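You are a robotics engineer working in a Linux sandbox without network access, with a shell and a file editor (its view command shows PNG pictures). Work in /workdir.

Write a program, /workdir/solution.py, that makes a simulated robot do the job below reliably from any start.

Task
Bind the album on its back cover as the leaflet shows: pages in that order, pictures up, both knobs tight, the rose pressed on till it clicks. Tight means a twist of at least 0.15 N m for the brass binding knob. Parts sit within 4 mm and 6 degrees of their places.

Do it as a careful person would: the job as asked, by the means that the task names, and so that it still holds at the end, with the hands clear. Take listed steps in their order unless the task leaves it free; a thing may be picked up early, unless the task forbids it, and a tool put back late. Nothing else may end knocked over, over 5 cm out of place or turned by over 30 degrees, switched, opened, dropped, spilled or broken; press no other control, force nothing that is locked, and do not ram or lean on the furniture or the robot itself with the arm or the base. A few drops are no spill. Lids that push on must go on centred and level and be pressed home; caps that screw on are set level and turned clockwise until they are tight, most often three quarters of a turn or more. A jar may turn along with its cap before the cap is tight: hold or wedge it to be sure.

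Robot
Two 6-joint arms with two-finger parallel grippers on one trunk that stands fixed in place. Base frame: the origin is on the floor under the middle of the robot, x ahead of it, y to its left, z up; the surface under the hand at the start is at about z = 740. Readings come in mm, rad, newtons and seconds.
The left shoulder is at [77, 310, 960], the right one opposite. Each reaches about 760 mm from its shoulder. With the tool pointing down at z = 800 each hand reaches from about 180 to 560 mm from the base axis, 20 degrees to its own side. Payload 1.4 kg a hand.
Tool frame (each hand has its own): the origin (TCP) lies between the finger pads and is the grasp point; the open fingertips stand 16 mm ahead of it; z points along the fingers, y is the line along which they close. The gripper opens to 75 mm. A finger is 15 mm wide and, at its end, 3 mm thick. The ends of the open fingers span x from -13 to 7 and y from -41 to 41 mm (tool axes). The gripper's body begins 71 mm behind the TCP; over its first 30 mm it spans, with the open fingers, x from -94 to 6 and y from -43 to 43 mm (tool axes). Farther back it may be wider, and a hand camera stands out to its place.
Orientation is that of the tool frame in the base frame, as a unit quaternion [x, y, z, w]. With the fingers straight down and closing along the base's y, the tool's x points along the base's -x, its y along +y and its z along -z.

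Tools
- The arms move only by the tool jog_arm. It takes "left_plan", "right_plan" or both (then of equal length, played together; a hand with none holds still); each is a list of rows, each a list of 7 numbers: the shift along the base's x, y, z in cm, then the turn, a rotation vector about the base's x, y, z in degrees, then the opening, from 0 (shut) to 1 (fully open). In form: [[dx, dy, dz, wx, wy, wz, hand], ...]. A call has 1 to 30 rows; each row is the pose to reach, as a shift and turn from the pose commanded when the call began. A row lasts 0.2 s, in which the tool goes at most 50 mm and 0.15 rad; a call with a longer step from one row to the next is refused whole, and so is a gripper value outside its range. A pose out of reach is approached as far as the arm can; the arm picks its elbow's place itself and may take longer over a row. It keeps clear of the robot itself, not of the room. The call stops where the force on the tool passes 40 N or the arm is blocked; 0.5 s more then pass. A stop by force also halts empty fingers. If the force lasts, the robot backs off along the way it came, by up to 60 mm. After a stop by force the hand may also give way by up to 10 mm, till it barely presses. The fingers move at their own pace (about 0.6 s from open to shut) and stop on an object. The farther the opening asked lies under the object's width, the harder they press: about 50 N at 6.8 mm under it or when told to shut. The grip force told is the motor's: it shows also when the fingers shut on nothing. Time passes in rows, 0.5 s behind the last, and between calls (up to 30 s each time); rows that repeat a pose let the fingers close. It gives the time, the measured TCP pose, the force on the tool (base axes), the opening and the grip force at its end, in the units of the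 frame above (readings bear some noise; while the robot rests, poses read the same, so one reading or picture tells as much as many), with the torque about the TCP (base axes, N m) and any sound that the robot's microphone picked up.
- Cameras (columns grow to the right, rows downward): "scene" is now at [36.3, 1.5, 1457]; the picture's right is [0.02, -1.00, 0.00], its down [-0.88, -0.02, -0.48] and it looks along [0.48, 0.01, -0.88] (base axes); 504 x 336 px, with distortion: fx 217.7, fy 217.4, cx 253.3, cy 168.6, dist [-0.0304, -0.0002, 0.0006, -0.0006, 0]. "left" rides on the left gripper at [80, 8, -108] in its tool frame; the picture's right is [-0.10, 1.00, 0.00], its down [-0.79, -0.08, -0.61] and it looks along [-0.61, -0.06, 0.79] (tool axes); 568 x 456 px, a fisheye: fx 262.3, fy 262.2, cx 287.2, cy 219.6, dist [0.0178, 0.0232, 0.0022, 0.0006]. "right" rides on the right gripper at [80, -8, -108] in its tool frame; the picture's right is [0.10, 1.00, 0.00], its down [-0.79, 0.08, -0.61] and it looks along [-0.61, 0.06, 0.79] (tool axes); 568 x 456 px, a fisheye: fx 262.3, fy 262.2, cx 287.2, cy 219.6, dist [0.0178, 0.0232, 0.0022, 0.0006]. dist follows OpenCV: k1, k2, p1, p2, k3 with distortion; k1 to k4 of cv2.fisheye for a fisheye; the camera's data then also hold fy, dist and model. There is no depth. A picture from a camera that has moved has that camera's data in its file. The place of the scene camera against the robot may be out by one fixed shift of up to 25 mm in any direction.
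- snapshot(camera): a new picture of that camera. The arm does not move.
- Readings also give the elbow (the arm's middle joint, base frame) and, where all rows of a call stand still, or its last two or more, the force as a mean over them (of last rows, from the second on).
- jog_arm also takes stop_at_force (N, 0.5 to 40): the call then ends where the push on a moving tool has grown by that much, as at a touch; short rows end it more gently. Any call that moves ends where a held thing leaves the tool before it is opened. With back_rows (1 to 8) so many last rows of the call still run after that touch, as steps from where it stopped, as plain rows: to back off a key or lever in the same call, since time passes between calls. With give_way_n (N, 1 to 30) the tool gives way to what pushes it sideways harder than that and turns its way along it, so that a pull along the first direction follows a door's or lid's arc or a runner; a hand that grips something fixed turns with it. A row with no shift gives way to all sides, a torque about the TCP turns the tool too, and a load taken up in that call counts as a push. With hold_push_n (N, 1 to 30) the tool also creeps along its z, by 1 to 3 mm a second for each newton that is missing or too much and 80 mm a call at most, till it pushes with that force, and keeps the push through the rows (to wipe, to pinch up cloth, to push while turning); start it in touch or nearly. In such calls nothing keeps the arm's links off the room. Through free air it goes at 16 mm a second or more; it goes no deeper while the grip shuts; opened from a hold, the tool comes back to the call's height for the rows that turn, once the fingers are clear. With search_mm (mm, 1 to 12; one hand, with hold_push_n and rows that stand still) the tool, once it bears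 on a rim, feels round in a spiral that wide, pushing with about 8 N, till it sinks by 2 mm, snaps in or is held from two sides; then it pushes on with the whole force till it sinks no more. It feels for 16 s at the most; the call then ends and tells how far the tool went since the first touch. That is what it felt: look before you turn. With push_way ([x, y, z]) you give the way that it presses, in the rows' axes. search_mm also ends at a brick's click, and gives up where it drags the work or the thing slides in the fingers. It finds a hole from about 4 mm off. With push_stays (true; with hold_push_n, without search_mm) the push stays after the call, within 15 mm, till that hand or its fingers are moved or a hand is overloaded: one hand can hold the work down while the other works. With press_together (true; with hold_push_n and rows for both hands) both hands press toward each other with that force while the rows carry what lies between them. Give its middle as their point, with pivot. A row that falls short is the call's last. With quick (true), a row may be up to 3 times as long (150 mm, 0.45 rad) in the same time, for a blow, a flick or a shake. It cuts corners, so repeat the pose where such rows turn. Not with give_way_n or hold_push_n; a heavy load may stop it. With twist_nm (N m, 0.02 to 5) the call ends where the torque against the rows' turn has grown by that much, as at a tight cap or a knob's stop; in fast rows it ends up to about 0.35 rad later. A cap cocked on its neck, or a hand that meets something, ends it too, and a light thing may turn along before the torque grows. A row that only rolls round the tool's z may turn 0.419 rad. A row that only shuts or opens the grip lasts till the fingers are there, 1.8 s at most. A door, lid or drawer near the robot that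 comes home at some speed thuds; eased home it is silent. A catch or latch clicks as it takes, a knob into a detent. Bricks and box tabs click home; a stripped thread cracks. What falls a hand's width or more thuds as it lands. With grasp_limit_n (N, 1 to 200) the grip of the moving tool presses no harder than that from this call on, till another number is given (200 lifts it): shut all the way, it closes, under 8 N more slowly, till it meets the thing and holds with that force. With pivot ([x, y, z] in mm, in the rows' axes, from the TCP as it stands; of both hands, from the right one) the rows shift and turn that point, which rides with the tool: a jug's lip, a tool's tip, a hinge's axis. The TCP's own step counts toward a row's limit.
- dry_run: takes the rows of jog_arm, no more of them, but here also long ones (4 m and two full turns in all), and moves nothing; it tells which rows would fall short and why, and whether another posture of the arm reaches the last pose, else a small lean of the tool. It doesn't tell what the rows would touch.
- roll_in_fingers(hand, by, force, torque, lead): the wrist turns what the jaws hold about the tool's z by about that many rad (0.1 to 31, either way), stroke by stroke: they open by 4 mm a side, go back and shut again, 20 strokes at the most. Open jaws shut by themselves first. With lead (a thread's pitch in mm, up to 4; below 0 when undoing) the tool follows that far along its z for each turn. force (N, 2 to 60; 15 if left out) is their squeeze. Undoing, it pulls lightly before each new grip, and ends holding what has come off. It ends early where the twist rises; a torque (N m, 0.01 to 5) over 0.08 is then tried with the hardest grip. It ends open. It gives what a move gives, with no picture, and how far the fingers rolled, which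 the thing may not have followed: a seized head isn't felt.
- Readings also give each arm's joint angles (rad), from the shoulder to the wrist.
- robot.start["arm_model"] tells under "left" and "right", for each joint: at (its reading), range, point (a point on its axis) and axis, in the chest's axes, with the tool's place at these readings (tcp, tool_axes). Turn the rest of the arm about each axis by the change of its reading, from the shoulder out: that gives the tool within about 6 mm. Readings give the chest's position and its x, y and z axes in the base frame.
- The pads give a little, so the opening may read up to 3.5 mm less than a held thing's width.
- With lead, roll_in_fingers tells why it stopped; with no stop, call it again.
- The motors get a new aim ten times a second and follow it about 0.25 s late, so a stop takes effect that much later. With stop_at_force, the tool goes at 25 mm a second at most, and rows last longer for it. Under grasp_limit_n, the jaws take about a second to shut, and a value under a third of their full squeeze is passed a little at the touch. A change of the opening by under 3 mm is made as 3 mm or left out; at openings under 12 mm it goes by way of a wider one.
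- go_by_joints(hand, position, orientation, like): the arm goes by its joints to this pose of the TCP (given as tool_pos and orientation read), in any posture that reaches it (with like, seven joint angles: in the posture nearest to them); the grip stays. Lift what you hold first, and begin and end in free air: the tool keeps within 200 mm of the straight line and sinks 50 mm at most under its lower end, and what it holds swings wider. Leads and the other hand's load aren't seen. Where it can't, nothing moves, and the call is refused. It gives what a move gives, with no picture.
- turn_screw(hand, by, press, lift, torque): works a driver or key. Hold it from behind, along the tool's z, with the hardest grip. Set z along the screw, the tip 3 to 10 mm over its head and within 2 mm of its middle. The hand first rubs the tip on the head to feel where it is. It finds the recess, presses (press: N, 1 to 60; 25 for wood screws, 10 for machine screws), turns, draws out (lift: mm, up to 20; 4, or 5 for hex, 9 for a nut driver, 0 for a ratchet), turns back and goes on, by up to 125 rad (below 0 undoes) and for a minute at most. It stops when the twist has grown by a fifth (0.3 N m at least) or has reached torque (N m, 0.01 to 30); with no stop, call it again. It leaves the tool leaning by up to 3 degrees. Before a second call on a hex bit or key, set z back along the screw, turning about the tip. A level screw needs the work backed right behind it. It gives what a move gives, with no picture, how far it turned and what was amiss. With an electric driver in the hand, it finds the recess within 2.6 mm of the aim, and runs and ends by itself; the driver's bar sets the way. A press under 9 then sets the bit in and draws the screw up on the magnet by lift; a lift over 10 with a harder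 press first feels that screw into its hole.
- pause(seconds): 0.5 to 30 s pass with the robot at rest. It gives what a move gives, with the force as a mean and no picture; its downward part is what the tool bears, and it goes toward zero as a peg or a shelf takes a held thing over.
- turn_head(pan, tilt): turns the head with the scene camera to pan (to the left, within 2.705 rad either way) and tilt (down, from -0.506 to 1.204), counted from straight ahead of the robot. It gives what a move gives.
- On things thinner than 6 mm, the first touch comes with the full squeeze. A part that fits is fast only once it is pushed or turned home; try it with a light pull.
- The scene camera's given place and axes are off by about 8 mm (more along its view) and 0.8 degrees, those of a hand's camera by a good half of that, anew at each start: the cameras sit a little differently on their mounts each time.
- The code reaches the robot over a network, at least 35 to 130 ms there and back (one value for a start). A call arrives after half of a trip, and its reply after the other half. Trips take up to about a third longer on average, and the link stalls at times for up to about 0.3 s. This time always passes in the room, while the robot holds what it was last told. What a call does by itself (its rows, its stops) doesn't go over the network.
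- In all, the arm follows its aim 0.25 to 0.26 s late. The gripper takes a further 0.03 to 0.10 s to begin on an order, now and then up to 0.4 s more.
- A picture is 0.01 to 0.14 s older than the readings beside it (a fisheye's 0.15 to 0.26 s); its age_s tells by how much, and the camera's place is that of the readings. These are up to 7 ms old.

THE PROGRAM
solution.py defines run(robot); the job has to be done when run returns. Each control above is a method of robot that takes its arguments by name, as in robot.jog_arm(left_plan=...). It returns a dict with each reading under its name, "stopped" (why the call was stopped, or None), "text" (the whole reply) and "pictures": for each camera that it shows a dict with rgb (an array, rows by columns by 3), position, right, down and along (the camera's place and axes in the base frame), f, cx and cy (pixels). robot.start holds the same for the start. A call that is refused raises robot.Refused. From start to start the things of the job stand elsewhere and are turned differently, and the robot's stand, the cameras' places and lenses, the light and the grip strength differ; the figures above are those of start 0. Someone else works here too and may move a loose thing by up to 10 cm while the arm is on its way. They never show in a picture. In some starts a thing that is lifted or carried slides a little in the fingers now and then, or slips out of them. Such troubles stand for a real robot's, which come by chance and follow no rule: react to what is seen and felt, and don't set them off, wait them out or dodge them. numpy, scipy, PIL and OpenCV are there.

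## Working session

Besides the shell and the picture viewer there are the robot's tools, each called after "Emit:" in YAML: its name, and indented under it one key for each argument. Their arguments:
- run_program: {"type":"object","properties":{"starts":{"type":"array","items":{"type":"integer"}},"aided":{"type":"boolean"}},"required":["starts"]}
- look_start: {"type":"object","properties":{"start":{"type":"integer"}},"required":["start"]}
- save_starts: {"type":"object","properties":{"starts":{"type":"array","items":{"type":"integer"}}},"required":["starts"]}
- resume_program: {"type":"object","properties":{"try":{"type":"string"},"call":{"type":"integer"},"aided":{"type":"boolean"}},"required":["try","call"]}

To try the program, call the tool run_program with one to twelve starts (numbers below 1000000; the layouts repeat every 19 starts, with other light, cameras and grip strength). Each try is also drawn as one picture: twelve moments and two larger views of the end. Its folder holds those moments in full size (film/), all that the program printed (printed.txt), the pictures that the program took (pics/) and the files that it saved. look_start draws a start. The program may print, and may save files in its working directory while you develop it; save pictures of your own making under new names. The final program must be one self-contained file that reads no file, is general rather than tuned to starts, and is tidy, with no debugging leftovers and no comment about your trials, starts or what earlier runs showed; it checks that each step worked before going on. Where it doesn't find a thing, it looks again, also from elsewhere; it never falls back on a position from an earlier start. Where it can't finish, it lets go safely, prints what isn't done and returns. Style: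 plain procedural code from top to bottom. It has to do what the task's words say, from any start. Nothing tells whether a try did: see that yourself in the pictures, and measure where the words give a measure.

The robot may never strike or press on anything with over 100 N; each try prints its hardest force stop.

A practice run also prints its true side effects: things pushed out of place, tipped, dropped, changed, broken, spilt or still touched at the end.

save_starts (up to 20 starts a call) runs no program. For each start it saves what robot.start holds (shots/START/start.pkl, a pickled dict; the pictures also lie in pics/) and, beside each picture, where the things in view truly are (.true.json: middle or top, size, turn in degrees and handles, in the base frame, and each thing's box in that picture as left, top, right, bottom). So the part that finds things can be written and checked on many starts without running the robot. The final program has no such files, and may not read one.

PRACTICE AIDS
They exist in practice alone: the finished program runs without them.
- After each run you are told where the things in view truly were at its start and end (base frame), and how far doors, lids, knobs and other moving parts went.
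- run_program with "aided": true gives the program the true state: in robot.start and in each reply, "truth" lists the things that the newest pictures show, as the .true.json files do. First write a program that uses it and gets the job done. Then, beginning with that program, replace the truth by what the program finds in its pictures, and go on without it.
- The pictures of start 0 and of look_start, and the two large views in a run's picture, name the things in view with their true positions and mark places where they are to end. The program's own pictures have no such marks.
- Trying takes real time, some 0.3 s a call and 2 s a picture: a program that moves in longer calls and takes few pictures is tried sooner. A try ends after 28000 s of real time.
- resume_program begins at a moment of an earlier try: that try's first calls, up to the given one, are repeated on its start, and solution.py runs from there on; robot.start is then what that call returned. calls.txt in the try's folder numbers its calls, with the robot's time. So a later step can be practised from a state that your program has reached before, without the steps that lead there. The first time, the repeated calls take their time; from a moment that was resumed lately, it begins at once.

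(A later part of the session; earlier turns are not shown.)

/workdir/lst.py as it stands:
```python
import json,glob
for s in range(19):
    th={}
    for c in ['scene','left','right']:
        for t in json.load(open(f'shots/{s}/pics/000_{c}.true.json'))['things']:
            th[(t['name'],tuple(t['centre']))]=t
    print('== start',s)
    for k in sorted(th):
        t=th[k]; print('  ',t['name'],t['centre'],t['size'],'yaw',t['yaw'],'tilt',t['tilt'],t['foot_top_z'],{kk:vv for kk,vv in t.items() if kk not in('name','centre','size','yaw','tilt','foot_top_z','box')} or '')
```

View /workdir/pics/sheet1.png

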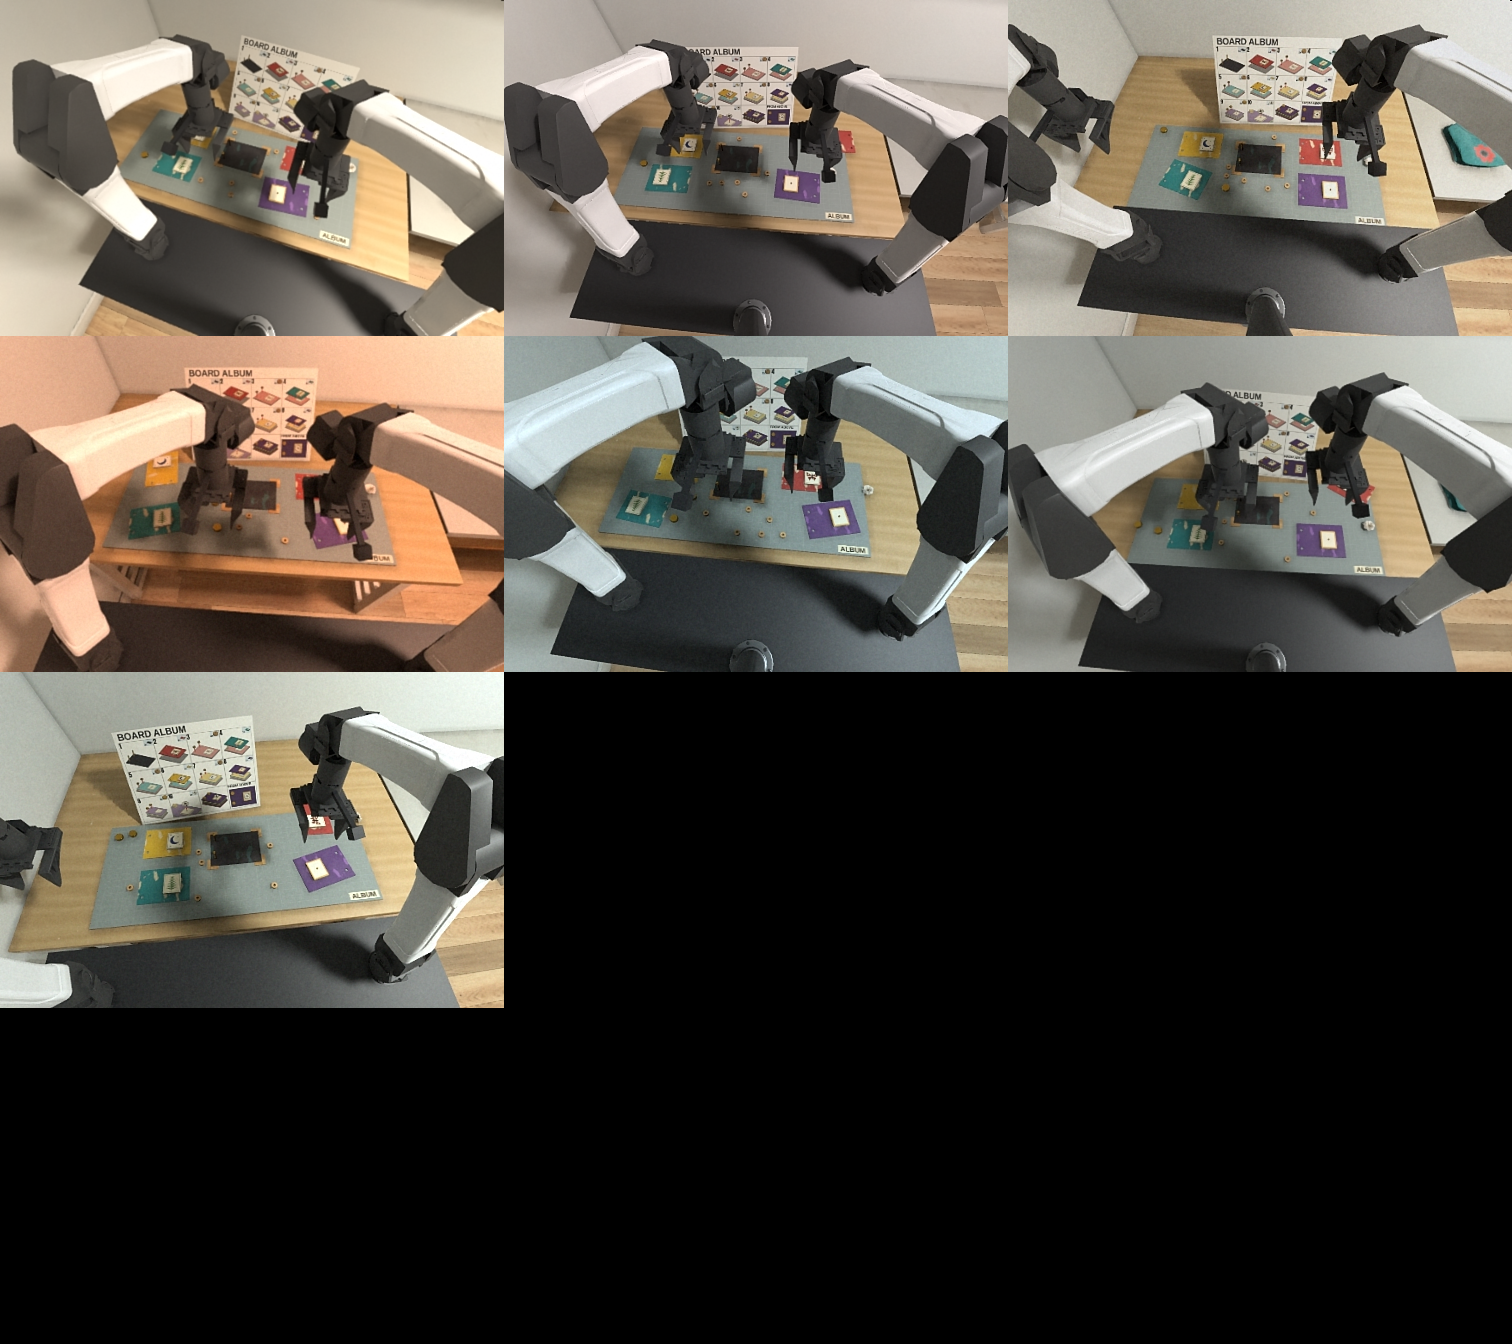

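```bash
cd /workdir; cat > solution.py <<'E'
import numpy as np, os, sys, pickle
from scipy.spatial.transform import Rotation as Rot
def run(robot):
    print(os.getcwd(), os.listdir('.'), os.path.exists('/workdir/lst.py'), [a for a in dir(robot) if not a.startswith('_')])
    s=robot.start
    print(s.keys())
    cmd={h:[np.array(s[h+'_tool_pos']),Rot.from_quat(s[h+'_orientation'])] for h in('left','right')}
    def down(yaw,pitch=0): return Rot.from_euler('z',yaw,degrees=True)*Rot.from_euler('y',180+pitch,degrees=True)
    def go(h,p,R,g=1.0,show=False):
        p=np.array(p,float)
        d=p-cmd[h][0]; w=(R*cmd[h][1].inv()).as_rotvec()
        n=int(max(np.linalg.norm(d)/40,np.linalg.norm(w)/0.13))+1
        rows=[[*(d*k/n/10),*np.degrees(w*k/n),g] for k in list(range(1,n+1))+[n,n]]
        r=robot.jog_arm(**{h+'_plan':[[float(x) for x in q] for q in rows]})
        cmd[h]=[p,R]
        if show: print(r['text'], r.keys(), r['pictures'].keys())
        print(h,p,'->',r[h+'_tool_pos'],np.degrees((Rot.from_quat(r[h+'_orientation'])*R.inv()).as_rotvec()).round(2),r[h+'_force'],r['stopped'],r['t'])
        return r
    def snap(c):
        r=robot.snapshot(camera=c); return r
    go('right',[300,-400,960],down(0),show=True)
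    r=snap('scene'); print(r['text'],r.keys())
    go('left',[420,45,900],down(0)); snap('left')
    go('left',[440,65,830],down(0)); snap('left')
    go('left',[480,30,950],down(0,-45)); snap('left')
    go('left',[450,20,850],down(-70)); snap('left')
    go('left',[345,220,850],down(0)); snap('left')
    go('left',[345,220,800],down(0)); snap('left')
    go('left',[340,340,790],down(0),g=0.5); snap('left')
    go('left',[340,340,900],down(0),g=0.0); snap('left')
    go('right',[343,-303,820],down(0)); snap('right')
    go('right',[566,-268,800],down(0)); snap('right')
    r=go('right',[566,-268,900],down(0))
    print(r['truth'])
E
```

```text
(no output)
```

Emit:
run_program:
  starts: [0]
  aided: true

```text
start 0: the program ran to its end; ended at 26 s after 23 calls; force stops 0; side effects: none; picture: runs/003_start0/film.png
truly, at the start (base frame, mm): red album page middle [378.0, -162.0, 753.0], turned -2.0 degrees; wooden spacer ring middle [318.0, 345.0, 752.0], turned -37.0 degrees; wooden spacer ring middle [418.0, 111.0, 752.0], turned -129.0 degrees; teal album page middle [345.0, 220.0, 753.0], turned -90.0 degrees; wooden spacer ring middle [526.0, 177.0, 752.0], turned 176.0 degrees; wooden spacer ring middle [309.0, 115.0, 752.0], turned 72.0 degrees; yellow album page middle [583.0, 377.0, 753.0], turned 39.0 degrees; wooden spacer ring middle [543.0, 111.0, 752.0], turned 146.0 degrees; wooden spacer ring middle [299.0, -16.0, 752.0], turned 69.0 degrees; purple front cover middle [343.0, -303.0, 757.0], turned 180.0 degrees; brass binding knob middle [366.0, 337.0, 754.0], turned -141.0 degrees; brass binding knob middle [461.0, 128.0, 754.0], turned 51.0 degrees; white cover rose middle [566.0, -268.0, 758.0], turned 95.0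 degrees; album project board middle [405.0, 0.0, 746.0], turned -90.0 degrees; back cover middle [450.0, 0.0, 772.0], turned -90.0 degrees; album leaflet middle [712.0, 6.0, 873.0], turned -81.0 degrees
truly, at the end (base frame, mm): red album page middle [378.0, -162.0, 753.0], turned -2.0 degrees; wooden spacer ring middle [318.0, 345.0, 752.0], turned -37.0 degrees; wooden spacer ring middle [418.0, 111.0, 752.0], turned -129.0 degrees; teal album page middle [345.0, 220.0, 753.0], turned -90.0 degrees; wooden spacer ring middle [526.0, 177.0, 752.0], turned 176.0 degrees; wooden spacer ring middle [309.0, 115.0, 752.0], turned 72.0 degrees; yellow album page middle [583.0, 377.0, 753.0], turned 39.0 degrees; wooden spacer ring middle [543.0, 111.0, 752.0], turned 146.0 degrees; wooden spacer ring middle [299.0, -16.0, 752.0], turned 69.0 degrees; purple front cover middle [343.0, -303.0, 757.0], turned 180.0 degrees; brass binding knob middle [366.0, 337.0, 754.0], turned -141.0 degrees; brass binding knob middle [461.0, 128.0, 754.0], turned 51.0 degrees; white cover rose middle [566.0, -268.0, 758.0], turned 95.0 degrees; back cover middle [450.0, 0.0, 772.0], turned -90.0 degrees; album project board middle [405.0, 0.0, 746.0], turned -90.0 degrees; album leaflet middle [712.0, 6.0, 873.0], turned -81.0 degrees
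03.5] [ 0.11 -0.23  0.11] [-0.7, 0.1, -0.1] None 25.1
right [ 566. -268.  900.] -> [542.8, -275.9, 810.2] [0.11 0.11 0.11] [-1.0, 0.2, 0.3] None 26.1
[{'name': 'red album page', 'centre': [378.0, -162.0, 753.0], 'size': [152.0, 108.0, 11.0], 'yaw': -2.0, 'tilt': 0, 'foot_top_z': [748.0, 759.0]}, {'name': 'wooden spacer ring', 'centre': [318.0, 345.0, 752.0], 'size': [18.0, 18.0, 8.0], 'yaw': -37.0, 'tilt': 0, 'foot_top_z': [748.0, 756.0]}, {'name': 'wooden spacer ring', 'centre': [418.0, 111.0, 752.0], 'size': [18.0, 18.0, 8.0], 'yaw': -129.0, 'tilt': 0, 'foot_top_z': [748.0, 756.0]}, {'name': 'teal album page', 'centre': [345.0, 220.0, 753.0], 'size': [152.0, 108.0, 11.0], 'yaw': -90.0, 'tilt': 0, 'foot_top_z': [748.0, 759.0]}, {'name': 'wooden spacer ring', 'centre': [526.0, 177.0, 752.0], 'size': [18.0, 18.0, 8.0], 'yaw': 176.0, 'tilt': 0, 'foot_top_z': [748.0, 756.0]}, {'name': 'wooden spacer ring', 'centre': [309.0, 115.0, 752.0], 'size': [18.0, 18.0, 8.0], 'yaw': 72.0, 'tilt': 0, 'foot_top_z': [748.0, 756.0]}, {'name': 'yellow album page', 'centre': [583.0, 377.0, 753.0], 'size': [152.0, 108.0, 11.0], 'yaw': 39.0, 'tilt': 5, 'foot_top_z': [740.0, 765.0]}, {'name': 'wooden spacer ring', 'centre': [543.0, 111.0, 752.0], 'size': [18.0, 18.0, 8.0], 'yaw': 146.0, 'tilt': 0, 'foot_top_z': [748.0, 756.0]}, {'name': 'wooden spacer ring', 'centre': [299.0, -16.0, 752.0], 'size': [18.0, 18.0, 8.0], 'yaw': 69.0, 'tilt': 0, 'foot_top_z': [748.0, 756.0]}, {'name': 'purple front cover', 'centre': [343.0, -303.0, 757.0], 'size': [160.0, 115.0, 18.0], 'yaw': 180.0, 'tilt': 0, 'foot_top_z': [748.0, 766.0]}, {'name': 'brass binding knob', 'centre': [366.0, 337.0, 754.0], 'size': [25.0, 25.0, 12.0], 'yaw': -141.0, 'tilt': 0, 'foot_top_z': [748.0, 760.0]}, {'name': 'brass binding knob',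 'centre': [461.0, 128.0, 754.0], 'size': [25.0, 25.0, 12.0], 'yaw': 51.0, 'tilt': 0, 'foot_top_z': [748.0, 760.0]}, {'name': 'white cover rose', 'centre': [566.0, -268.0, 758.0], 'size': [35.0, 35.0, 20.0], 'yaw': 95.0, 'tilt': 0, 'foot_top_z': [748.0, 767.0]}, {'name': 'back cover', 'centre': [450.0, 0.0, 772.0], 'size': [160.0, 115.0, 49.0], 'yaw': -90.0, 'tilt': 0, 'foot_top_z': [748.0, 797.0]}, {'name': 'album project board', 'centre': [405.0, 0.0, 746.0], 'size': [840.0, 340.0, 12.0], 'yaw': -90.0, 'tilt': 0, 'foot_top_z': [740.0, 752.0]}, {'name': 'album leaflet', 'centre': [712.0, 6.0, 873.0], 'size': [420.0, 193.0, 265.0], 'yaw': -81.0, 'tilt': 0, 'foot_top_z': [740.0, 1005.0]}]
```

```bash
cd /workdir; ls runs/003_start0 runs/003_start0/*/; head -c 5000 runs/003_start0/printed.txt; cat runs/003_start0/calls.txt | head -8 | cut -c1-300
```

```text
runs/003_start0:
calls.txt
film
film.png
pics
printed.txt
solution.py

runs/003_start0/film/:
00_0s.png
01_0s.png
02_2s.png
03_2s.png
04_10s.png
05_10s.png
06_16s.png
07_16s.png
08_21s.png
09_21s.png
10_26s.png
11_26s.png

runs/003_start0/pics/:
000_left.json
000_left.png
000_right.json
000_right.png
000_scene.json
000_scene.png
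002_scene.json
002_scene.png
004_left.json
004_left.png
006_left.json
006_left.png
009_left.json
009_left.png
011_left.json
011_left.png
014_left.json
014_left.png
016_left.json
016_left.png
018_left.json
018_left.png
021_left.json
021_left.png
023_right.json
023_right.png
025_right.json
025_right.png
/workdir/runs/003_start0 ['.link', 'solution.py', 'printed.txt', 'pics'] True ['Refused', 'start']
dict_keys(['stopped', 'text', 't', 'left_tool_pos', 'left_orientation', 'left_force', 'left_moment', 'left_gripper_width', 'left_gripper_force', 'left_joint angles', 'left_elbow', 'right_tool_pos', 'right_orientation', 'right_force', 'right_moment', 'right_gripper_width', 'right_gripper_force', 'right_joint angles', 'right_elbow', 'chest position', 'chest axes', 'head pan, tilt', 'truth', 'pictures', 'arm_model'])
t: 2.2
left_tool_pos: [269.6, 452.4, 988.9]
left_orientation: [-0.001, 1.0, 0.004, -0.003]
left_force: [0.0, 0.6, 0.4]
left_mean force: [0.02, -0.08, -0.02]
left_moment: [-0.02, -0.02, 0.01]
left_gripper_width: 75.0
left_gripper_force: 0.0
left_joint angles: [-0.536, 0.091, 0.0, 1.696, 1.354, 1.581, -0.534]
left_elbow: [98.1, 322.1, 1223.1]
right_tool_pos: [298.9, -401.3, 960.0]
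right_orientation: [0.001, 1.0, -0.002, -0.003]
right_force: [-1.3, -0.7, -0.4]
right_mean force: [-0.63, -0.21, -0.4]
right_moment: [0.0, -0.01, -0.07]
right_gripper_width: 75.0
right_gripper_force: 0.1
right_joint angles: [-0.342, 0.115, 0.0, 1.784, 1.248, 1.576, -0.34]
right_elbow: [108.3, -317.0, 1221.9]
right joints allow a turn about the tool's z of: [2.443, -1.745]
chest position: [-0.0, -0.0, 959.9]
chest axes: [[1.0, 0.0, 0.0], [0.0, 1.0, 0.0], [0.0, 0.0, 1.0]]
head pan, tilt: [0.019, 1.068] dict_keys(['stopped', 'text', 't', 'left_tool_pos', 'left_orientation', 'left_force', 'left_mean force', 'left_moment', 'left_gripper_width', 'left_gripper_force', 'left_joint angles', 'left_elbow', 'right_tool_pos', 'right_orientation', 'right_force', 'right_mean force', 'right_moment', 'right_gripper_width', 'right_gripper_force', 'right_joint angles', 'right_elbow', "right joints allow a turn about the tool's z of", 'chest position', 'chest axes', 'head pan, tilt', 'truth', 'pictures']) dict_keys([])
right [ 300. -400.  960.] -> [298.9, -401.3, 960.0] [-0.23  0.34 -0.11] [-1.3, -0.7, -0.4] None 2.2
taken dict_keys(['stopped', 'text', 'taken', 'truth', 'pictures'])
left [420.  45. 900.] -> [418.4, 44.6, 900.8] [-0.57  0.   -0.34] [-0.9, 1.0, -0.3] None 5.7
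left [440.  65. 830.] -> [438.7, 62.7, 832.9] [-0.46 -0.11 -0.23] [-0.2, -0.2, 0.2] None 7.2
left [480.  30. 950.] -> [482.1, 30.4, 949.3] [-0.09  0.69  0.21] [1.0, -0.9, 0.1] None 9.7
left [450.  20. 850.] -> [458.6, 17.2, 851.3] [-1.25 -1.78  0.46] [-0.8, 0.9, -0.5] None 13.0
left [345. 220. 850.] -> [345.0, 219.8, 846.6] [ 0.11  0.34 -0.57] [0.3, -1.1, -0.2] None 16.1
left [345. 220. 800.] -> [345.9, 219.2, 801.5] [-0.11 -0.34 -0.34] [-0.3, -0.7, -0.4] None 17.6
left [340. 340. 790.] -> [339.4, 338.6, 789.3] [0.34 0.11 0.11] [0.4, 0.3, 0.5] None 19.4
left [340. 340. 900.] -> [337.4, 339.3, 896.5] [-0.    0.57  0.23] [0.4, -0.7, -1.2] None 21.1
right [ 343. -303.  820.] -> [343.6, -304.0, 821.2] [-0.   -0.46  0.23] [-1.3, -0.6, 0.2] None 23.2
right [ 566. -268.  800.] -> [544.9, -275.7, 803.5] [ 0.11 -0.23  0.11] [-0.7, 0.1, -0.1] None 25.1
right [ 566. -268.  900.] -> [542.8, -275.9, 810.2] [0.11 0.11 0.11] [-1.0, 0.2, 0.3] None 26.1
[{'name': 'red album page', 'centre': [378.0, -162.0, 753.0], 'size': [152.0, 108.0, 11.0], 'yaw': -2.0, 'tilt': 0, 'foot_top_z': [748.0, 759.0]}, {'name': 'wooden spacer ring', 'centre': [318.0, 345.0, 752.0], 'size': [18.0, 18.0, 8.0], 'yaw': -37.0, 'tilt': 0, 'foot_top_z': [748.0, 756.0]}, {'name': 'wooden spacer ring', 'centre': [418.0, 111.0, 752.0], 'size': [18.0, 18.0, 8.0], 'yaw': -129.0, 'tilt': 0, 'foot_top_z': [748.0, 756.0]}, {'name': 'teal album page', 'centre': [345.0, 220.0, 753.0], 'size': [152.0, 108.0, 11.0], 'yaw': -90.0, 'tilt': 0, 'foot_top_z': [748.0, 759.0]}, {'name': 'wooden spacer ring', 'centre': [526.0, 177.0, 752.0], 'size': [18.0, 18.0, 8.0], 'yaw': 176.0, 'tilt': 0, 'foot_top_z': [748.0, 756.0]}, {'name': 'wooden spacer ring', 'centre': [309.0, 115.0, 752.0], 'size': [18.0, 18.0, 8.0], 'yaw': 72.0, 'tilt': 0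, 'foot_top_z': [748.0, 756.0]}, {'name': 'yellow album page', 'centre': [583.0, 377.0, 753.0], 'size': [152.0, 108.0, 11.0], 'yaw': 39.0, 'tilt': 5, 'foot_top_z': [740.0, 765.0]}, {'name': 'wooden spacer ring', 'centre': [543.0, 111.0, 752.0], 'size': [18.0, 18.0, 8.0], 'yaw': 146.0, 'tilt': 0, 'foot_top_z': [748.0, 756.0]}, {'name': 'wooden spacer ring', 'centre': [299.0, -16.0, 752.0], 'size': [18.0, 18.0, 8.0], 'yaw': 69.0, 'tilt': 0, 'foot_top_z': [748.0, 756.0]}, {'name': 'purple front cover', 'centre': [343.0, -303.0, 757.0], 'size': [160.0, 115.0, 18.0], 'yaw': 180.0, 'tilt': 0, 'foot_top_z': [748.0, 766.0]}, {'name': 'brass binding knob', 'centre': [366.0, 337.0, 754.0], 'size': [25.0, 25.0, 12.0], 'yaw': -141.0, 'tilt': 0, 'foot_top_z': [748.0, 760.0]}, {'name': 'brass binding knob', 'centre': [461.0, 128.0, 754.0], 'size': [25.0, 25.0, 12.0], 'yaw': 51.0, 'tilt': 0, 'foot_top_z': [748.0, 760.0]}, {'name': 'white cover rose', 'centre': [566.0, -268.0, 758.0], 'size': [35.0, 35.0, 20.0], 'yaw': 95.0, '1 2.2 s jog_arm
2 2.3 s snapshot
3 5.7 s jog_arm
4 5.8 s snapshot
5 7.2 s jog_arm
6 7.3 s snapshot
7 9.7 s jog_arm
8 9.8 s snapshot
```

```bash
cd /workdir; mkdir -p dev; cat > dev/sheet.py <<'E'
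import sys
from PIL import Image, ImageDraw
# usage: sheet.py out cols scale [crop=l,t,r,b] files...
out,cols,sc=sys.argv[1],int(sys.argv[2]),float(sys.argv[3])
fs=sys.argv[4:]; crop=None
if fs[0].startswith('crop='): crop=tuple(int(x) for x in fs[0][5:].split(',')); fs=fs[1:]
ims=[]
for f in fs:
    im=Image.open(f).convert('RGB')
    if crop: im=im.crop(crop)
    im=im.resize((int(im.width*sc),int(im.height*sc)),Image.BICUBIC)
    ImageDraw.Draw(im).text((3,3),f.split('/')[-1][:-4],fill=(255,255,0))
    ims.append(im)
W=max(i.width for i in ims);H=max(i.height for i in ims)
sh=Image.new('RGB',(W*cols,H*((len(ims)+cols-1)//cols)))
for i,im in enumerate(ims): sh.paste(im,((i%cols)*W,(i//cols)*H))
sh.save(out)
E
P=runs/003_start0/pics; python3 dev/sheet.py pics/a.png 2 1.5 $P/004_left.png $P/006_left.png $P/009_left.png $P/011_left.png;  python3 dev/sheet.py pics/b.png 3 1.1 $P/014_left.png $P/016_left.png $P/018_left.png $P/021_left.png $P/023_right.png $P/025_right.png
```

```text
(no output)
```

View /workdir/pics/a.png

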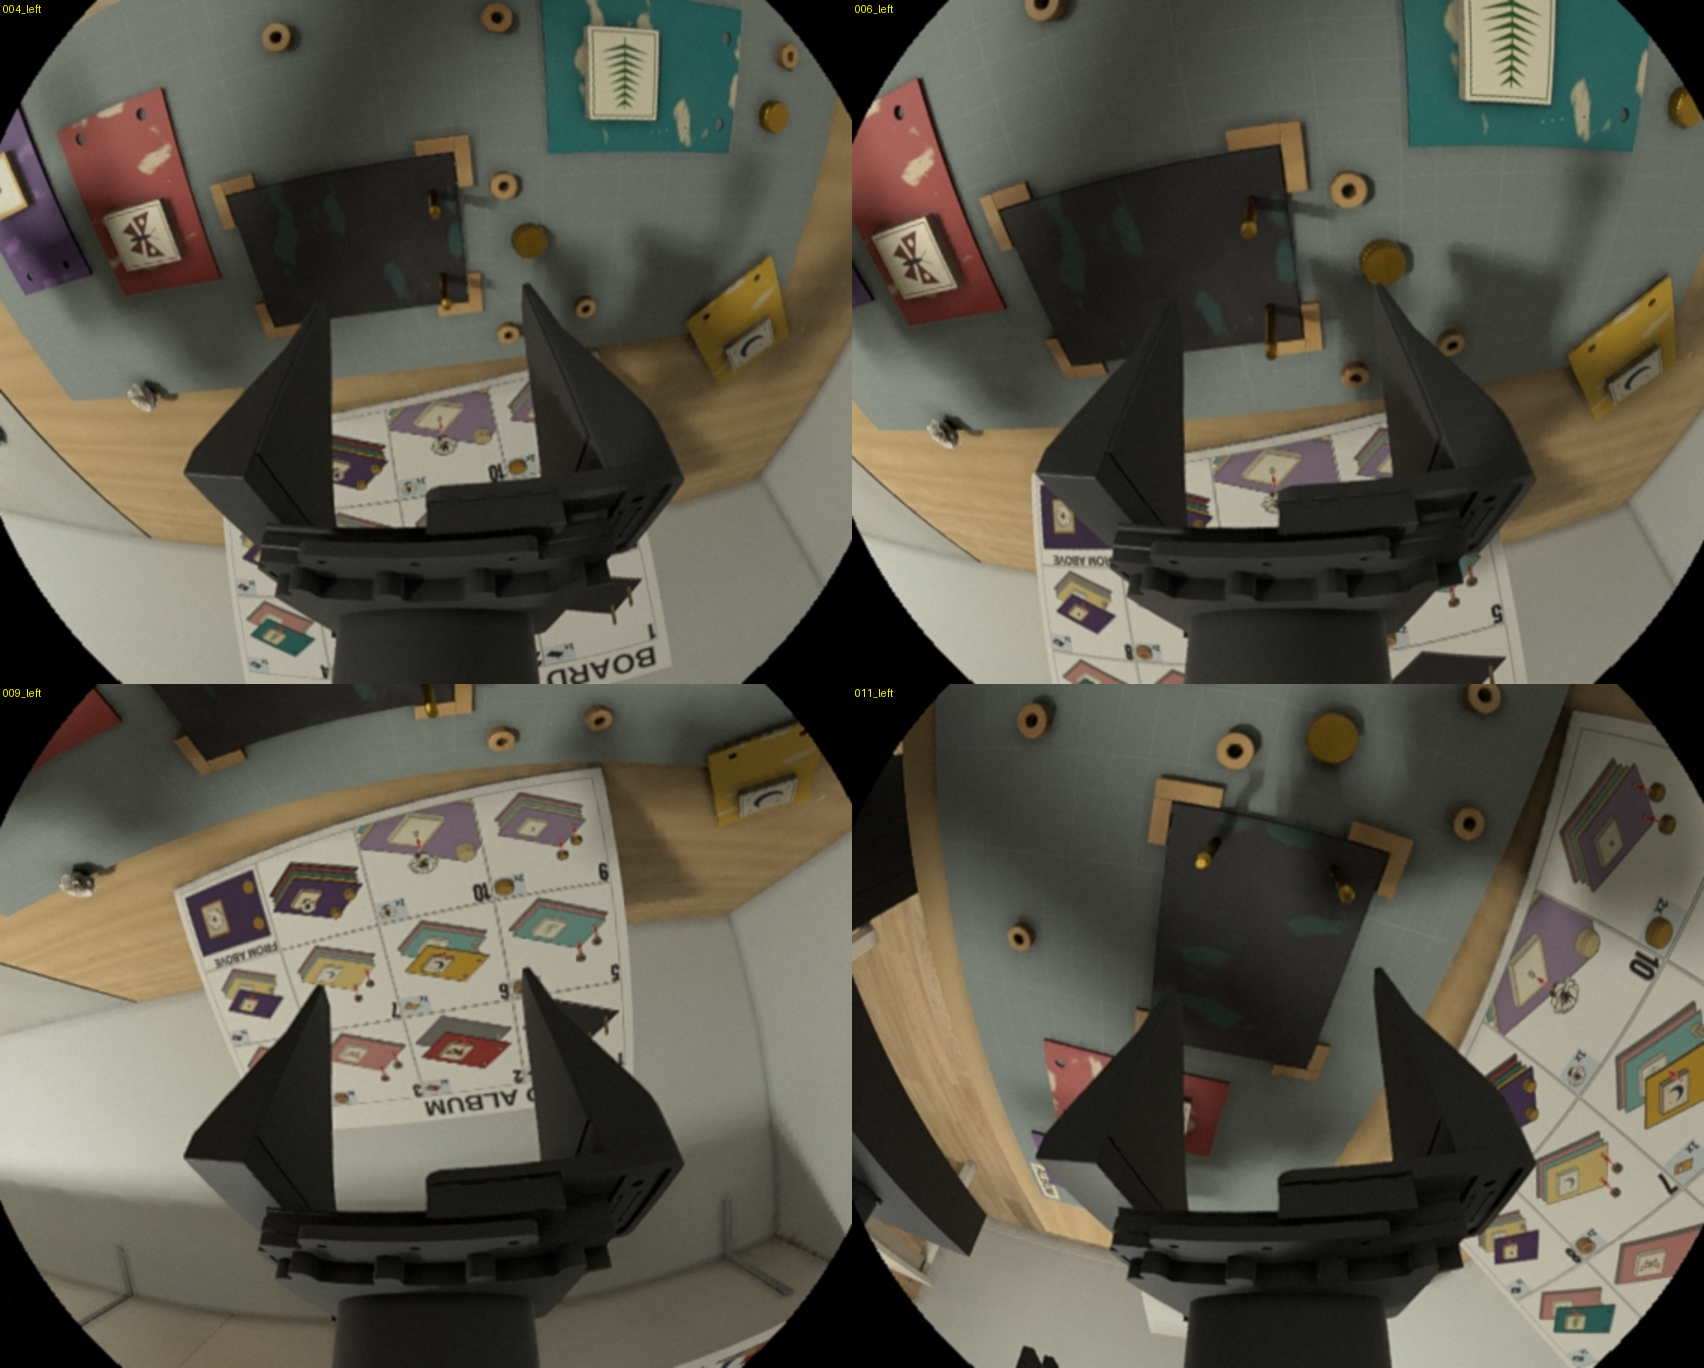

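View /workdir/pics/b.png

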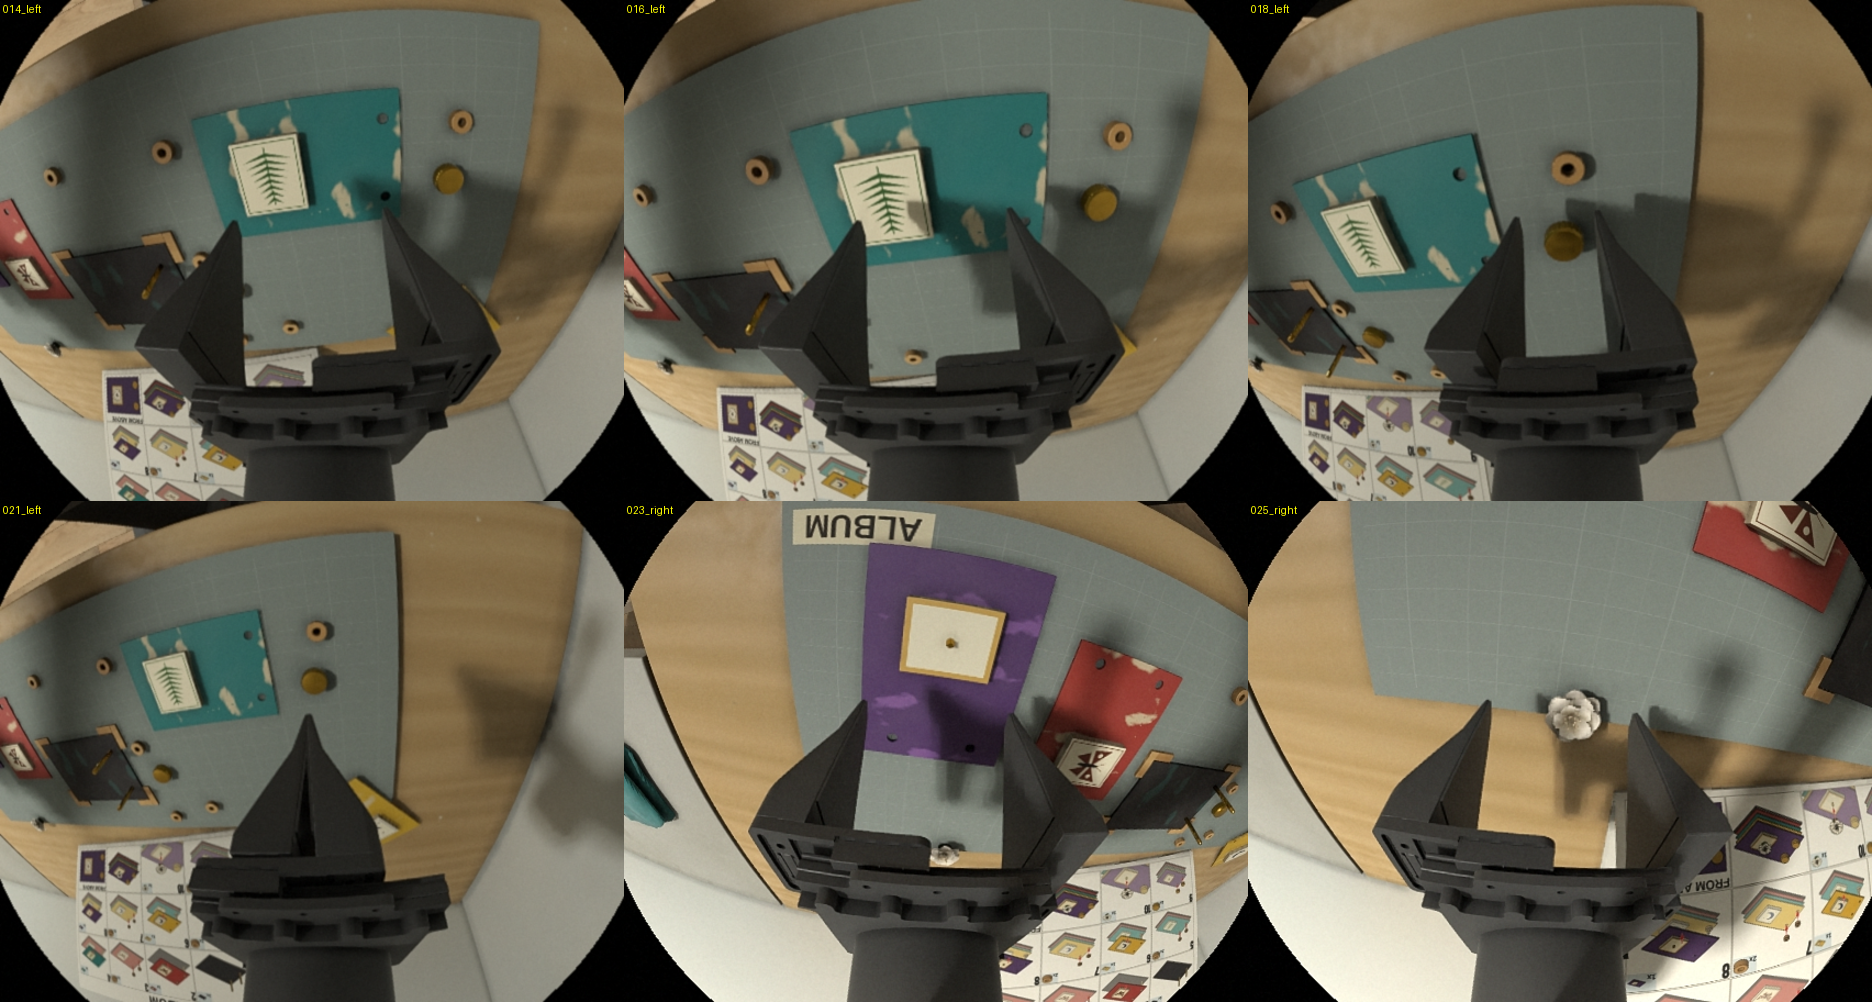

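```bash
cd /workdir; cat > dev/geo.py <<'E'
import numpy as np, cv2, json
from scipy.spatial.transform import Rotation as Rot
from PIL import Image
def load(path):
    d=json.load(open(path[:-4]+'.json'))
    d={k:(np.array(v) if isinstance(v,list) else v) for k,v in d.items()}
    d['rgb']=np.array(Image.open(path).convert('RGB'))
    return d
def campose(p):
    M=np.stack([p['right'],p['down'],p['along']],1)
    u,_,vt=np.linalg.svd(M)
    T=np.eye(4);T[:3,:3]=u@vt;T[:3,3]=p['position'];return T
def project(p,T,X):
    Y=(np.asarray(X,float)-T[:3,3])@T[:3,:3]
    k=p['dist']
    if p['model']=='fisheye':
        r=np.hypot(Y[...,0],Y[...,1])+1e-9; th=np.arctan2(r,Y[...,2]); t2=th*th
        s=th*(1+t2*(k[0]+t2*(k[1]+t2*(k[2]+t2*k[3]))))/r
        x,y=Y[...,0]*s,Y[...,1]*s
    else:
        z=np.maximum(Y[...,2],1e-3); a,b=Y[...,0]/z,Y[...,1]/z; r2=a*a+b*b
        s=1+r2*(k[0]+r2*(k[1]+r2*k[4]))
        x=a*s+2*k[2]*a*b+k[3]*(r2+2*a*a); y=b*s+k[2]*(r2+2*b*b)+2*k[3]*a*b
    return np.stack([p['f']*x+p['cx'],p['fy']*y+p['cy']],-1)
def ortho(p,T,x0,x1,y0,y1,z,res,img=None):
    # rows: x descending, cols: y descending (as the robot sees it from above)
    xs=np.arange(x1,x0,-res);ys=np.arange(y1,y0,-res)
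    X=np.stack([*np.meshgrid(xs,ys,indexing='ij'),np.full((len(xs),len(ys)),z)],-1)
    uv=project(p,T,X).astype(np.float32)
    return cv2.remap(p['rgb'] if img is None else img,uv[...,0],uv[...,1],cv2.INTER_CUBIC)
E
cat > dev/t1.py <<'E'
from geo import *
P='/workdir/runs/003_start0/pics/'
a=load(P+'004_left.png'); o=ortho(a,campose(a),220,600,-250,450,748,0.5)
g=cv2.cvtColor(o,cv2.COLOR_RGB2GRAY).astype(np.float32)
hp=np.clip(128+1500*(np.log(g+5)-cv2.GaussianBlur(np.log(g+5),(0,0),6)),0,255).astype(np.uint8)
Image.fromarray(np.vstack([o,np.dstack([hp]*3)])).save('/workdir/pics/a.png')
b=load(P+'006_left.png')['rgb'][110:260,240:380]; c=load(P+'011_left.png')['rgb'][10:160,200:360]
Image.fromarray(np.hstack([cv2.resize((255*(x/255.)**0.6).astype(np.uint8),None,fx=5,fy=5,interpolation=cv2.INTER_CUBIC) for x in(b,c)])).save('/workdir/pics/b.png')
E
cd dev; python3 t1.py
```

```text
(no output)
```

View /workdir/pics/a.png

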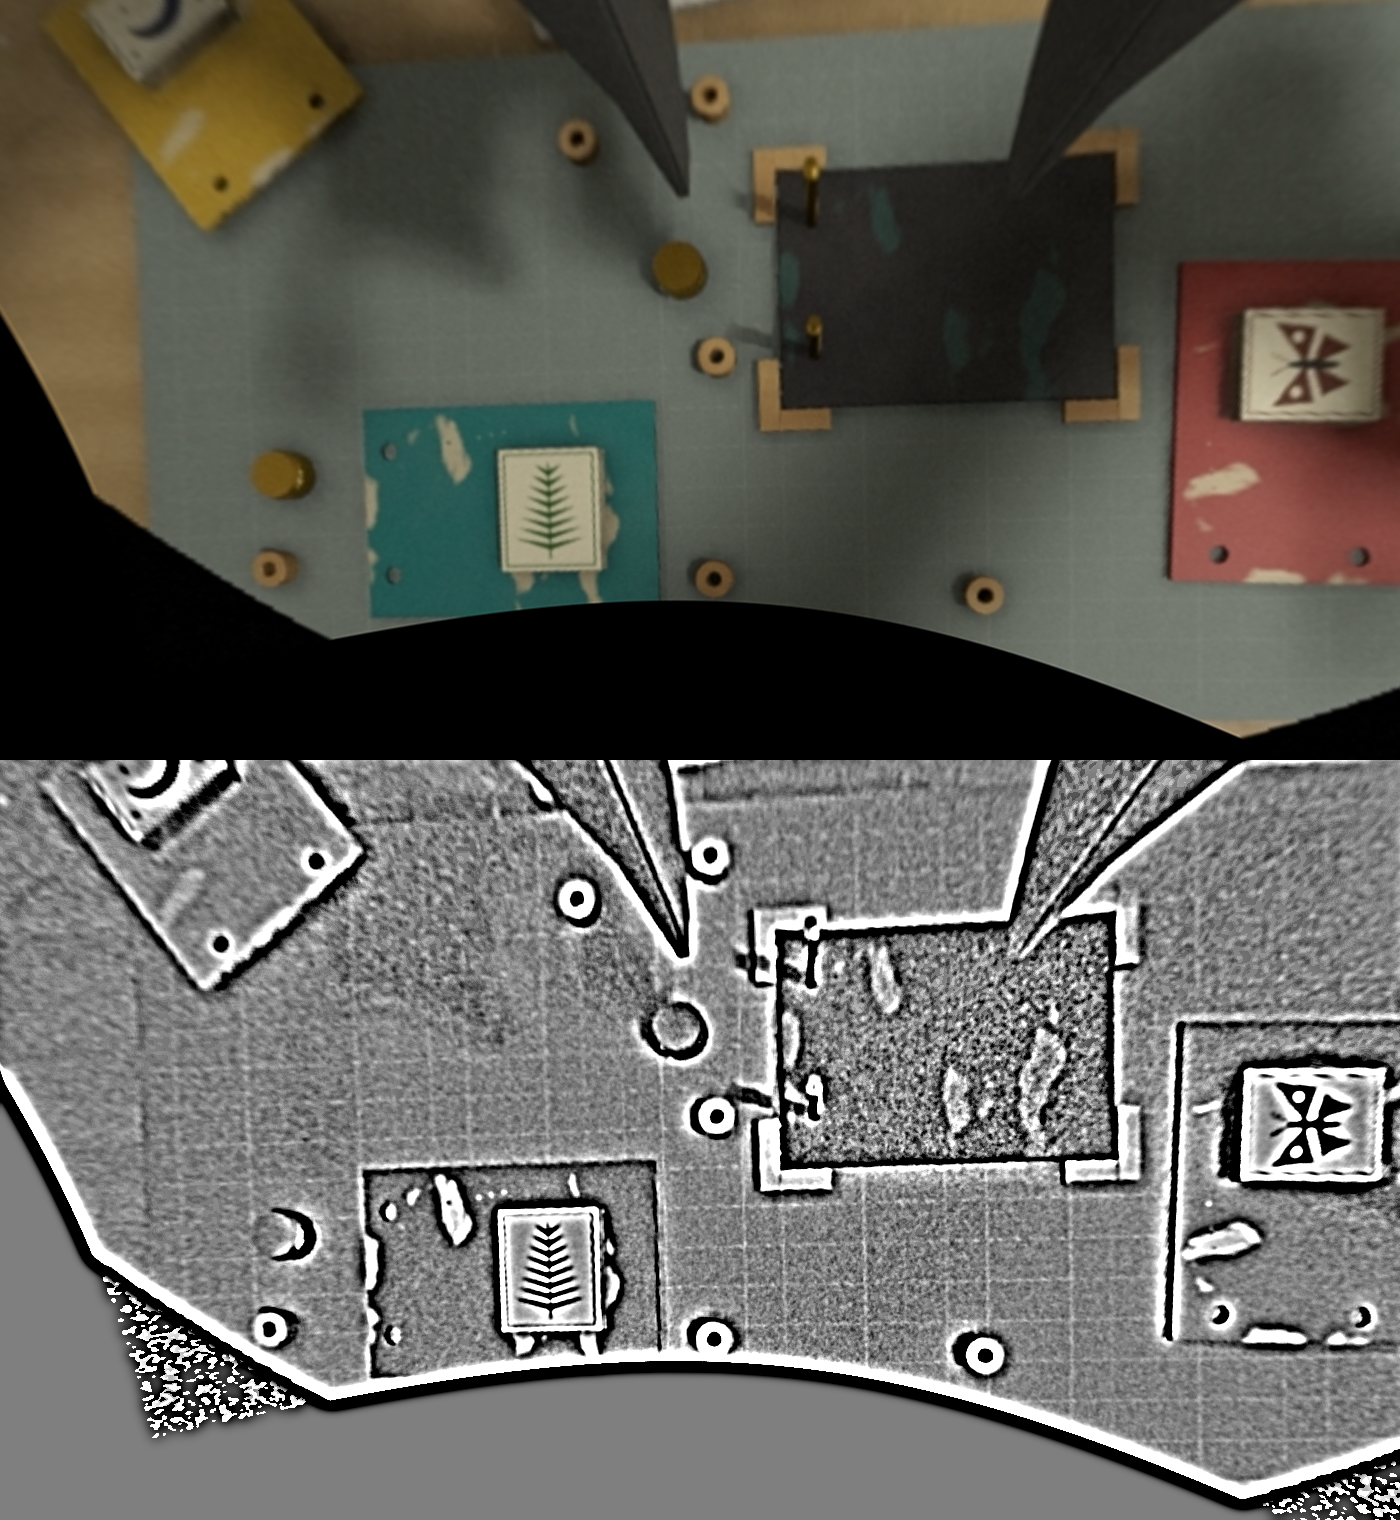

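View /workdir/pics/b.png

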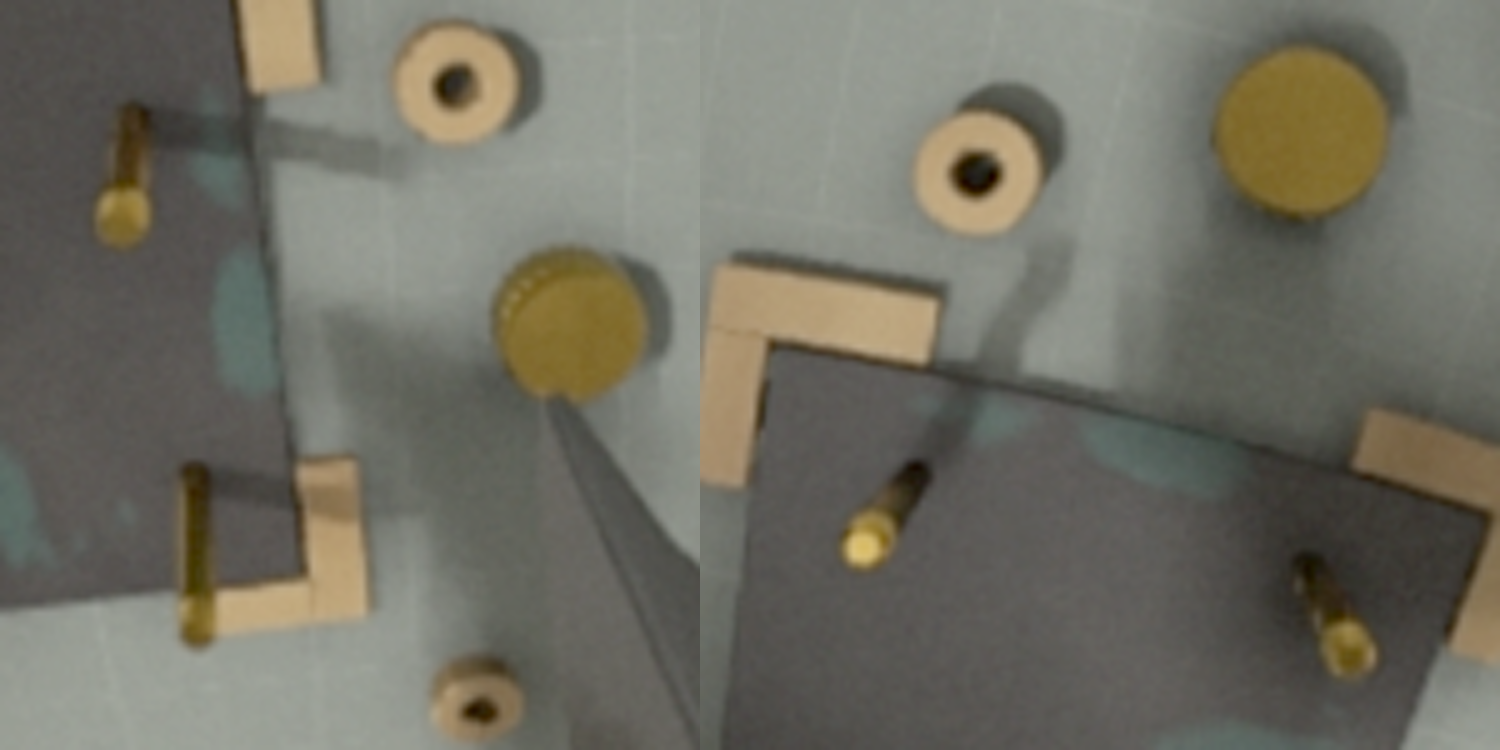

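```bash
cd /workdir; cat > dev/kin.py <<'E'
import numpy as np, pickle
from scipy.spatial.transform import Rotation as Rot
J=[0,1,3,4,5,6]
def make_arm(start,h):
    m=start['arm_model'][h]; c=np.array(start['chest position'],float)
    ax=np.array(m['axis'])[J]; ax/=np.linalg.norm(ax,axis=1)[:,None]
    T=np.eye(4); u,_,vt=np.linalg.svd(np.array(m['tool_axes']).T); T[:3,:3]=u@vt; T[:3,3]=np.array(m['tcp'])+c
    return dict(name=h,at=np.array(m['at'])[J],rng=np.array(m['range'])[J],pt=np.array(m['point'])[J]+c,ax=ax,T0=T)
def fk(a,q,jac=False):
    R=np.eye(3);t=np.zeros(3);A=[];P=[]
    Rs=Rot.from_rotvec(a['ax']*(q-a['at'])[:,None]).as_matrix()
    for w,p,r in zip(a['ax'],a['pt'],Rs):
        A.append(R@w);P.append(R@p+t)
        t=t+R@(p-r@p);R=R@r
    T=np.eye(4);T[:3,:3]=R;T[:3,3]=t;T=T@a['T0']
    if not jac: return T
    A=np.array(A);P=np.array(P)
    return T,np.vstack([np.cross(A,T[:3,3]-P).T,A.T]),P
def diff(T,T0):
    return np.r_[T[:3,3]-T0[:3,3],Rot.from_matrix(T[:3,:3]@T0[:3,:3].T).as_rotvec()]
def ik(a,T,q0):
    q=np.array(q0,float);W=np.array([1,1,1,200,200,200.])
    for i in range(60):
        F,Jm,_=fk(a,q,True);e=diff(T,F)*W
        if np.linalg.norm(e)<1e-3: break
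        Jm=Jm*W[:,None]
        d=np.linalg.solve(Jm.T@Jm+np.eye(6)*min(100,np.linalg.norm(e)*5),Jm.T@e)
        q=np.clip(q+d*min(1,0.4/np.abs(d).max()),a['rng'][:,0],a['rng'][:,1])
    return q,np.linalg.norm(e)<0.1
def pose(p,yaw,pitch=0):
    T=np.eye(4);T[:3,:3]=(Rot.from_euler('z',yaw,degrees=True)*Rot.from_euler('y',180-pitch,degrees=True)).as_matrix();T[:3,3]=p;return T
def read(r,h):
    T=np.eye(4);T[:3,:3]=Rot.from_quat(r[h+'_orientation']).as_matrix();T[:3,3]=r[h+'_tool_pos'];return T
E
cat > solution.py <<'E'
import sys; sys.path.insert(0,'/workdir/dev')
from kin import *
def run(robot):
    s=robot.start; log=[]
    arm={h:make_arm(s,h) for h in('left','right')}
    cmd={h:read(s,h) for h in arm}
    def rows(h,Ts,g=1.0,**k):
        pl=[[*(d[:3]/10),*np.degrees(d[3:]),g] for d in (diff(T,cmd[h]) for T in Ts)]
        r=robot.jog_arm(**{h+'_plan':[[float(x) for x in q] for q in pl]},**k)
        cmd[h]=Ts[-1]; r.pop('truth',None); log.append(('move',h,cmd[h],r)); 
        if r['stopped']: print(r['text'])
        return r
    def go(h,T,g=1.0):
        q0,_=ik(arm[h],cmd[h],np.array(log[-1][3][h+'_joint angles'])[J] if log and log[-1][0]=='move' else last[h]); q1,ok=ik(arm[h],T,q0)
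        n=int(max(np.linalg.norm(diff(T,cmd[h])[:3])/35,np.abs(q1-q0).max()/0.09))+1
        Ts=[fk(arm[h],q0+(q1-q0)*k/n) for k in range(1,n+1)]
        lift=[max(0,min(T[2,3],cmd[h][2,3])-t[2,3]) for t in Ts]
        for t,l in zip(Ts,lift): t[2,3]+=l
        Ts+= [Ts[-1]]*2
        while Ts: r=rows(h,Ts[:30],g); Ts=Ts[30:]
        last[h]=q1
    last={h:arm[h]['at'] for h in arm}
    def snap(c):
        r=robot.snapshot(camera=c); log.append(('pic',c,r['pictures'][c],None))
    rng=np.random.default_rng(1)
    T={t['name']:t for t in s['truth']}; bx,by,_=T['back cover']['centre']
    go('right',pose([280,-400,950],0)); go('left',pose([280,420,950],0)); snap('scene')
    for h,sg in(('left',1),('right',-1)):
        k=0
        while k<30:
            p=np.array([bx+rng.uniform(-150,60),by+sg*rng.uniform(-70,330),rng.uniform(830,880)])
            rad=np.degrees(np.arctan2(p[1]-300*sg,p[0]-60))
            t=pose(p,rad+rng.uniform(-100,100),rng.choice([0,0,15,25]))
            q,ok=ik(arm[h],t,[-sg*np.radians(rad),0.6,1.3,1,1.57,0])
            if not ok or q[2]<0.35: continue
            go(h,t); snap(h); k+=1
        t=pose([bx-30,by+30*sg,850],0,15); go(h,t); snap(h)
        for ax in range(3):
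            for d in [1]*8+[-1]*14+[1]*6:
                t=t.copy(); t[ax,3]+=d*0.7; rows(h,[t])
            snap(h)
        go(h,pose([280,420*sg,950],0))
    go('left',pose([350,60,850],0),0.0); go('right',pose([350,-100,850],90,25)); snap('right'); 
    go('right',pose([350,-130,850],90,25)); go('left',pose([350,60,850],0),0.5); snap('right')
    pickle.dump((s,log),open('log.pkl','wb'))
E
```

```text
(no output)
```

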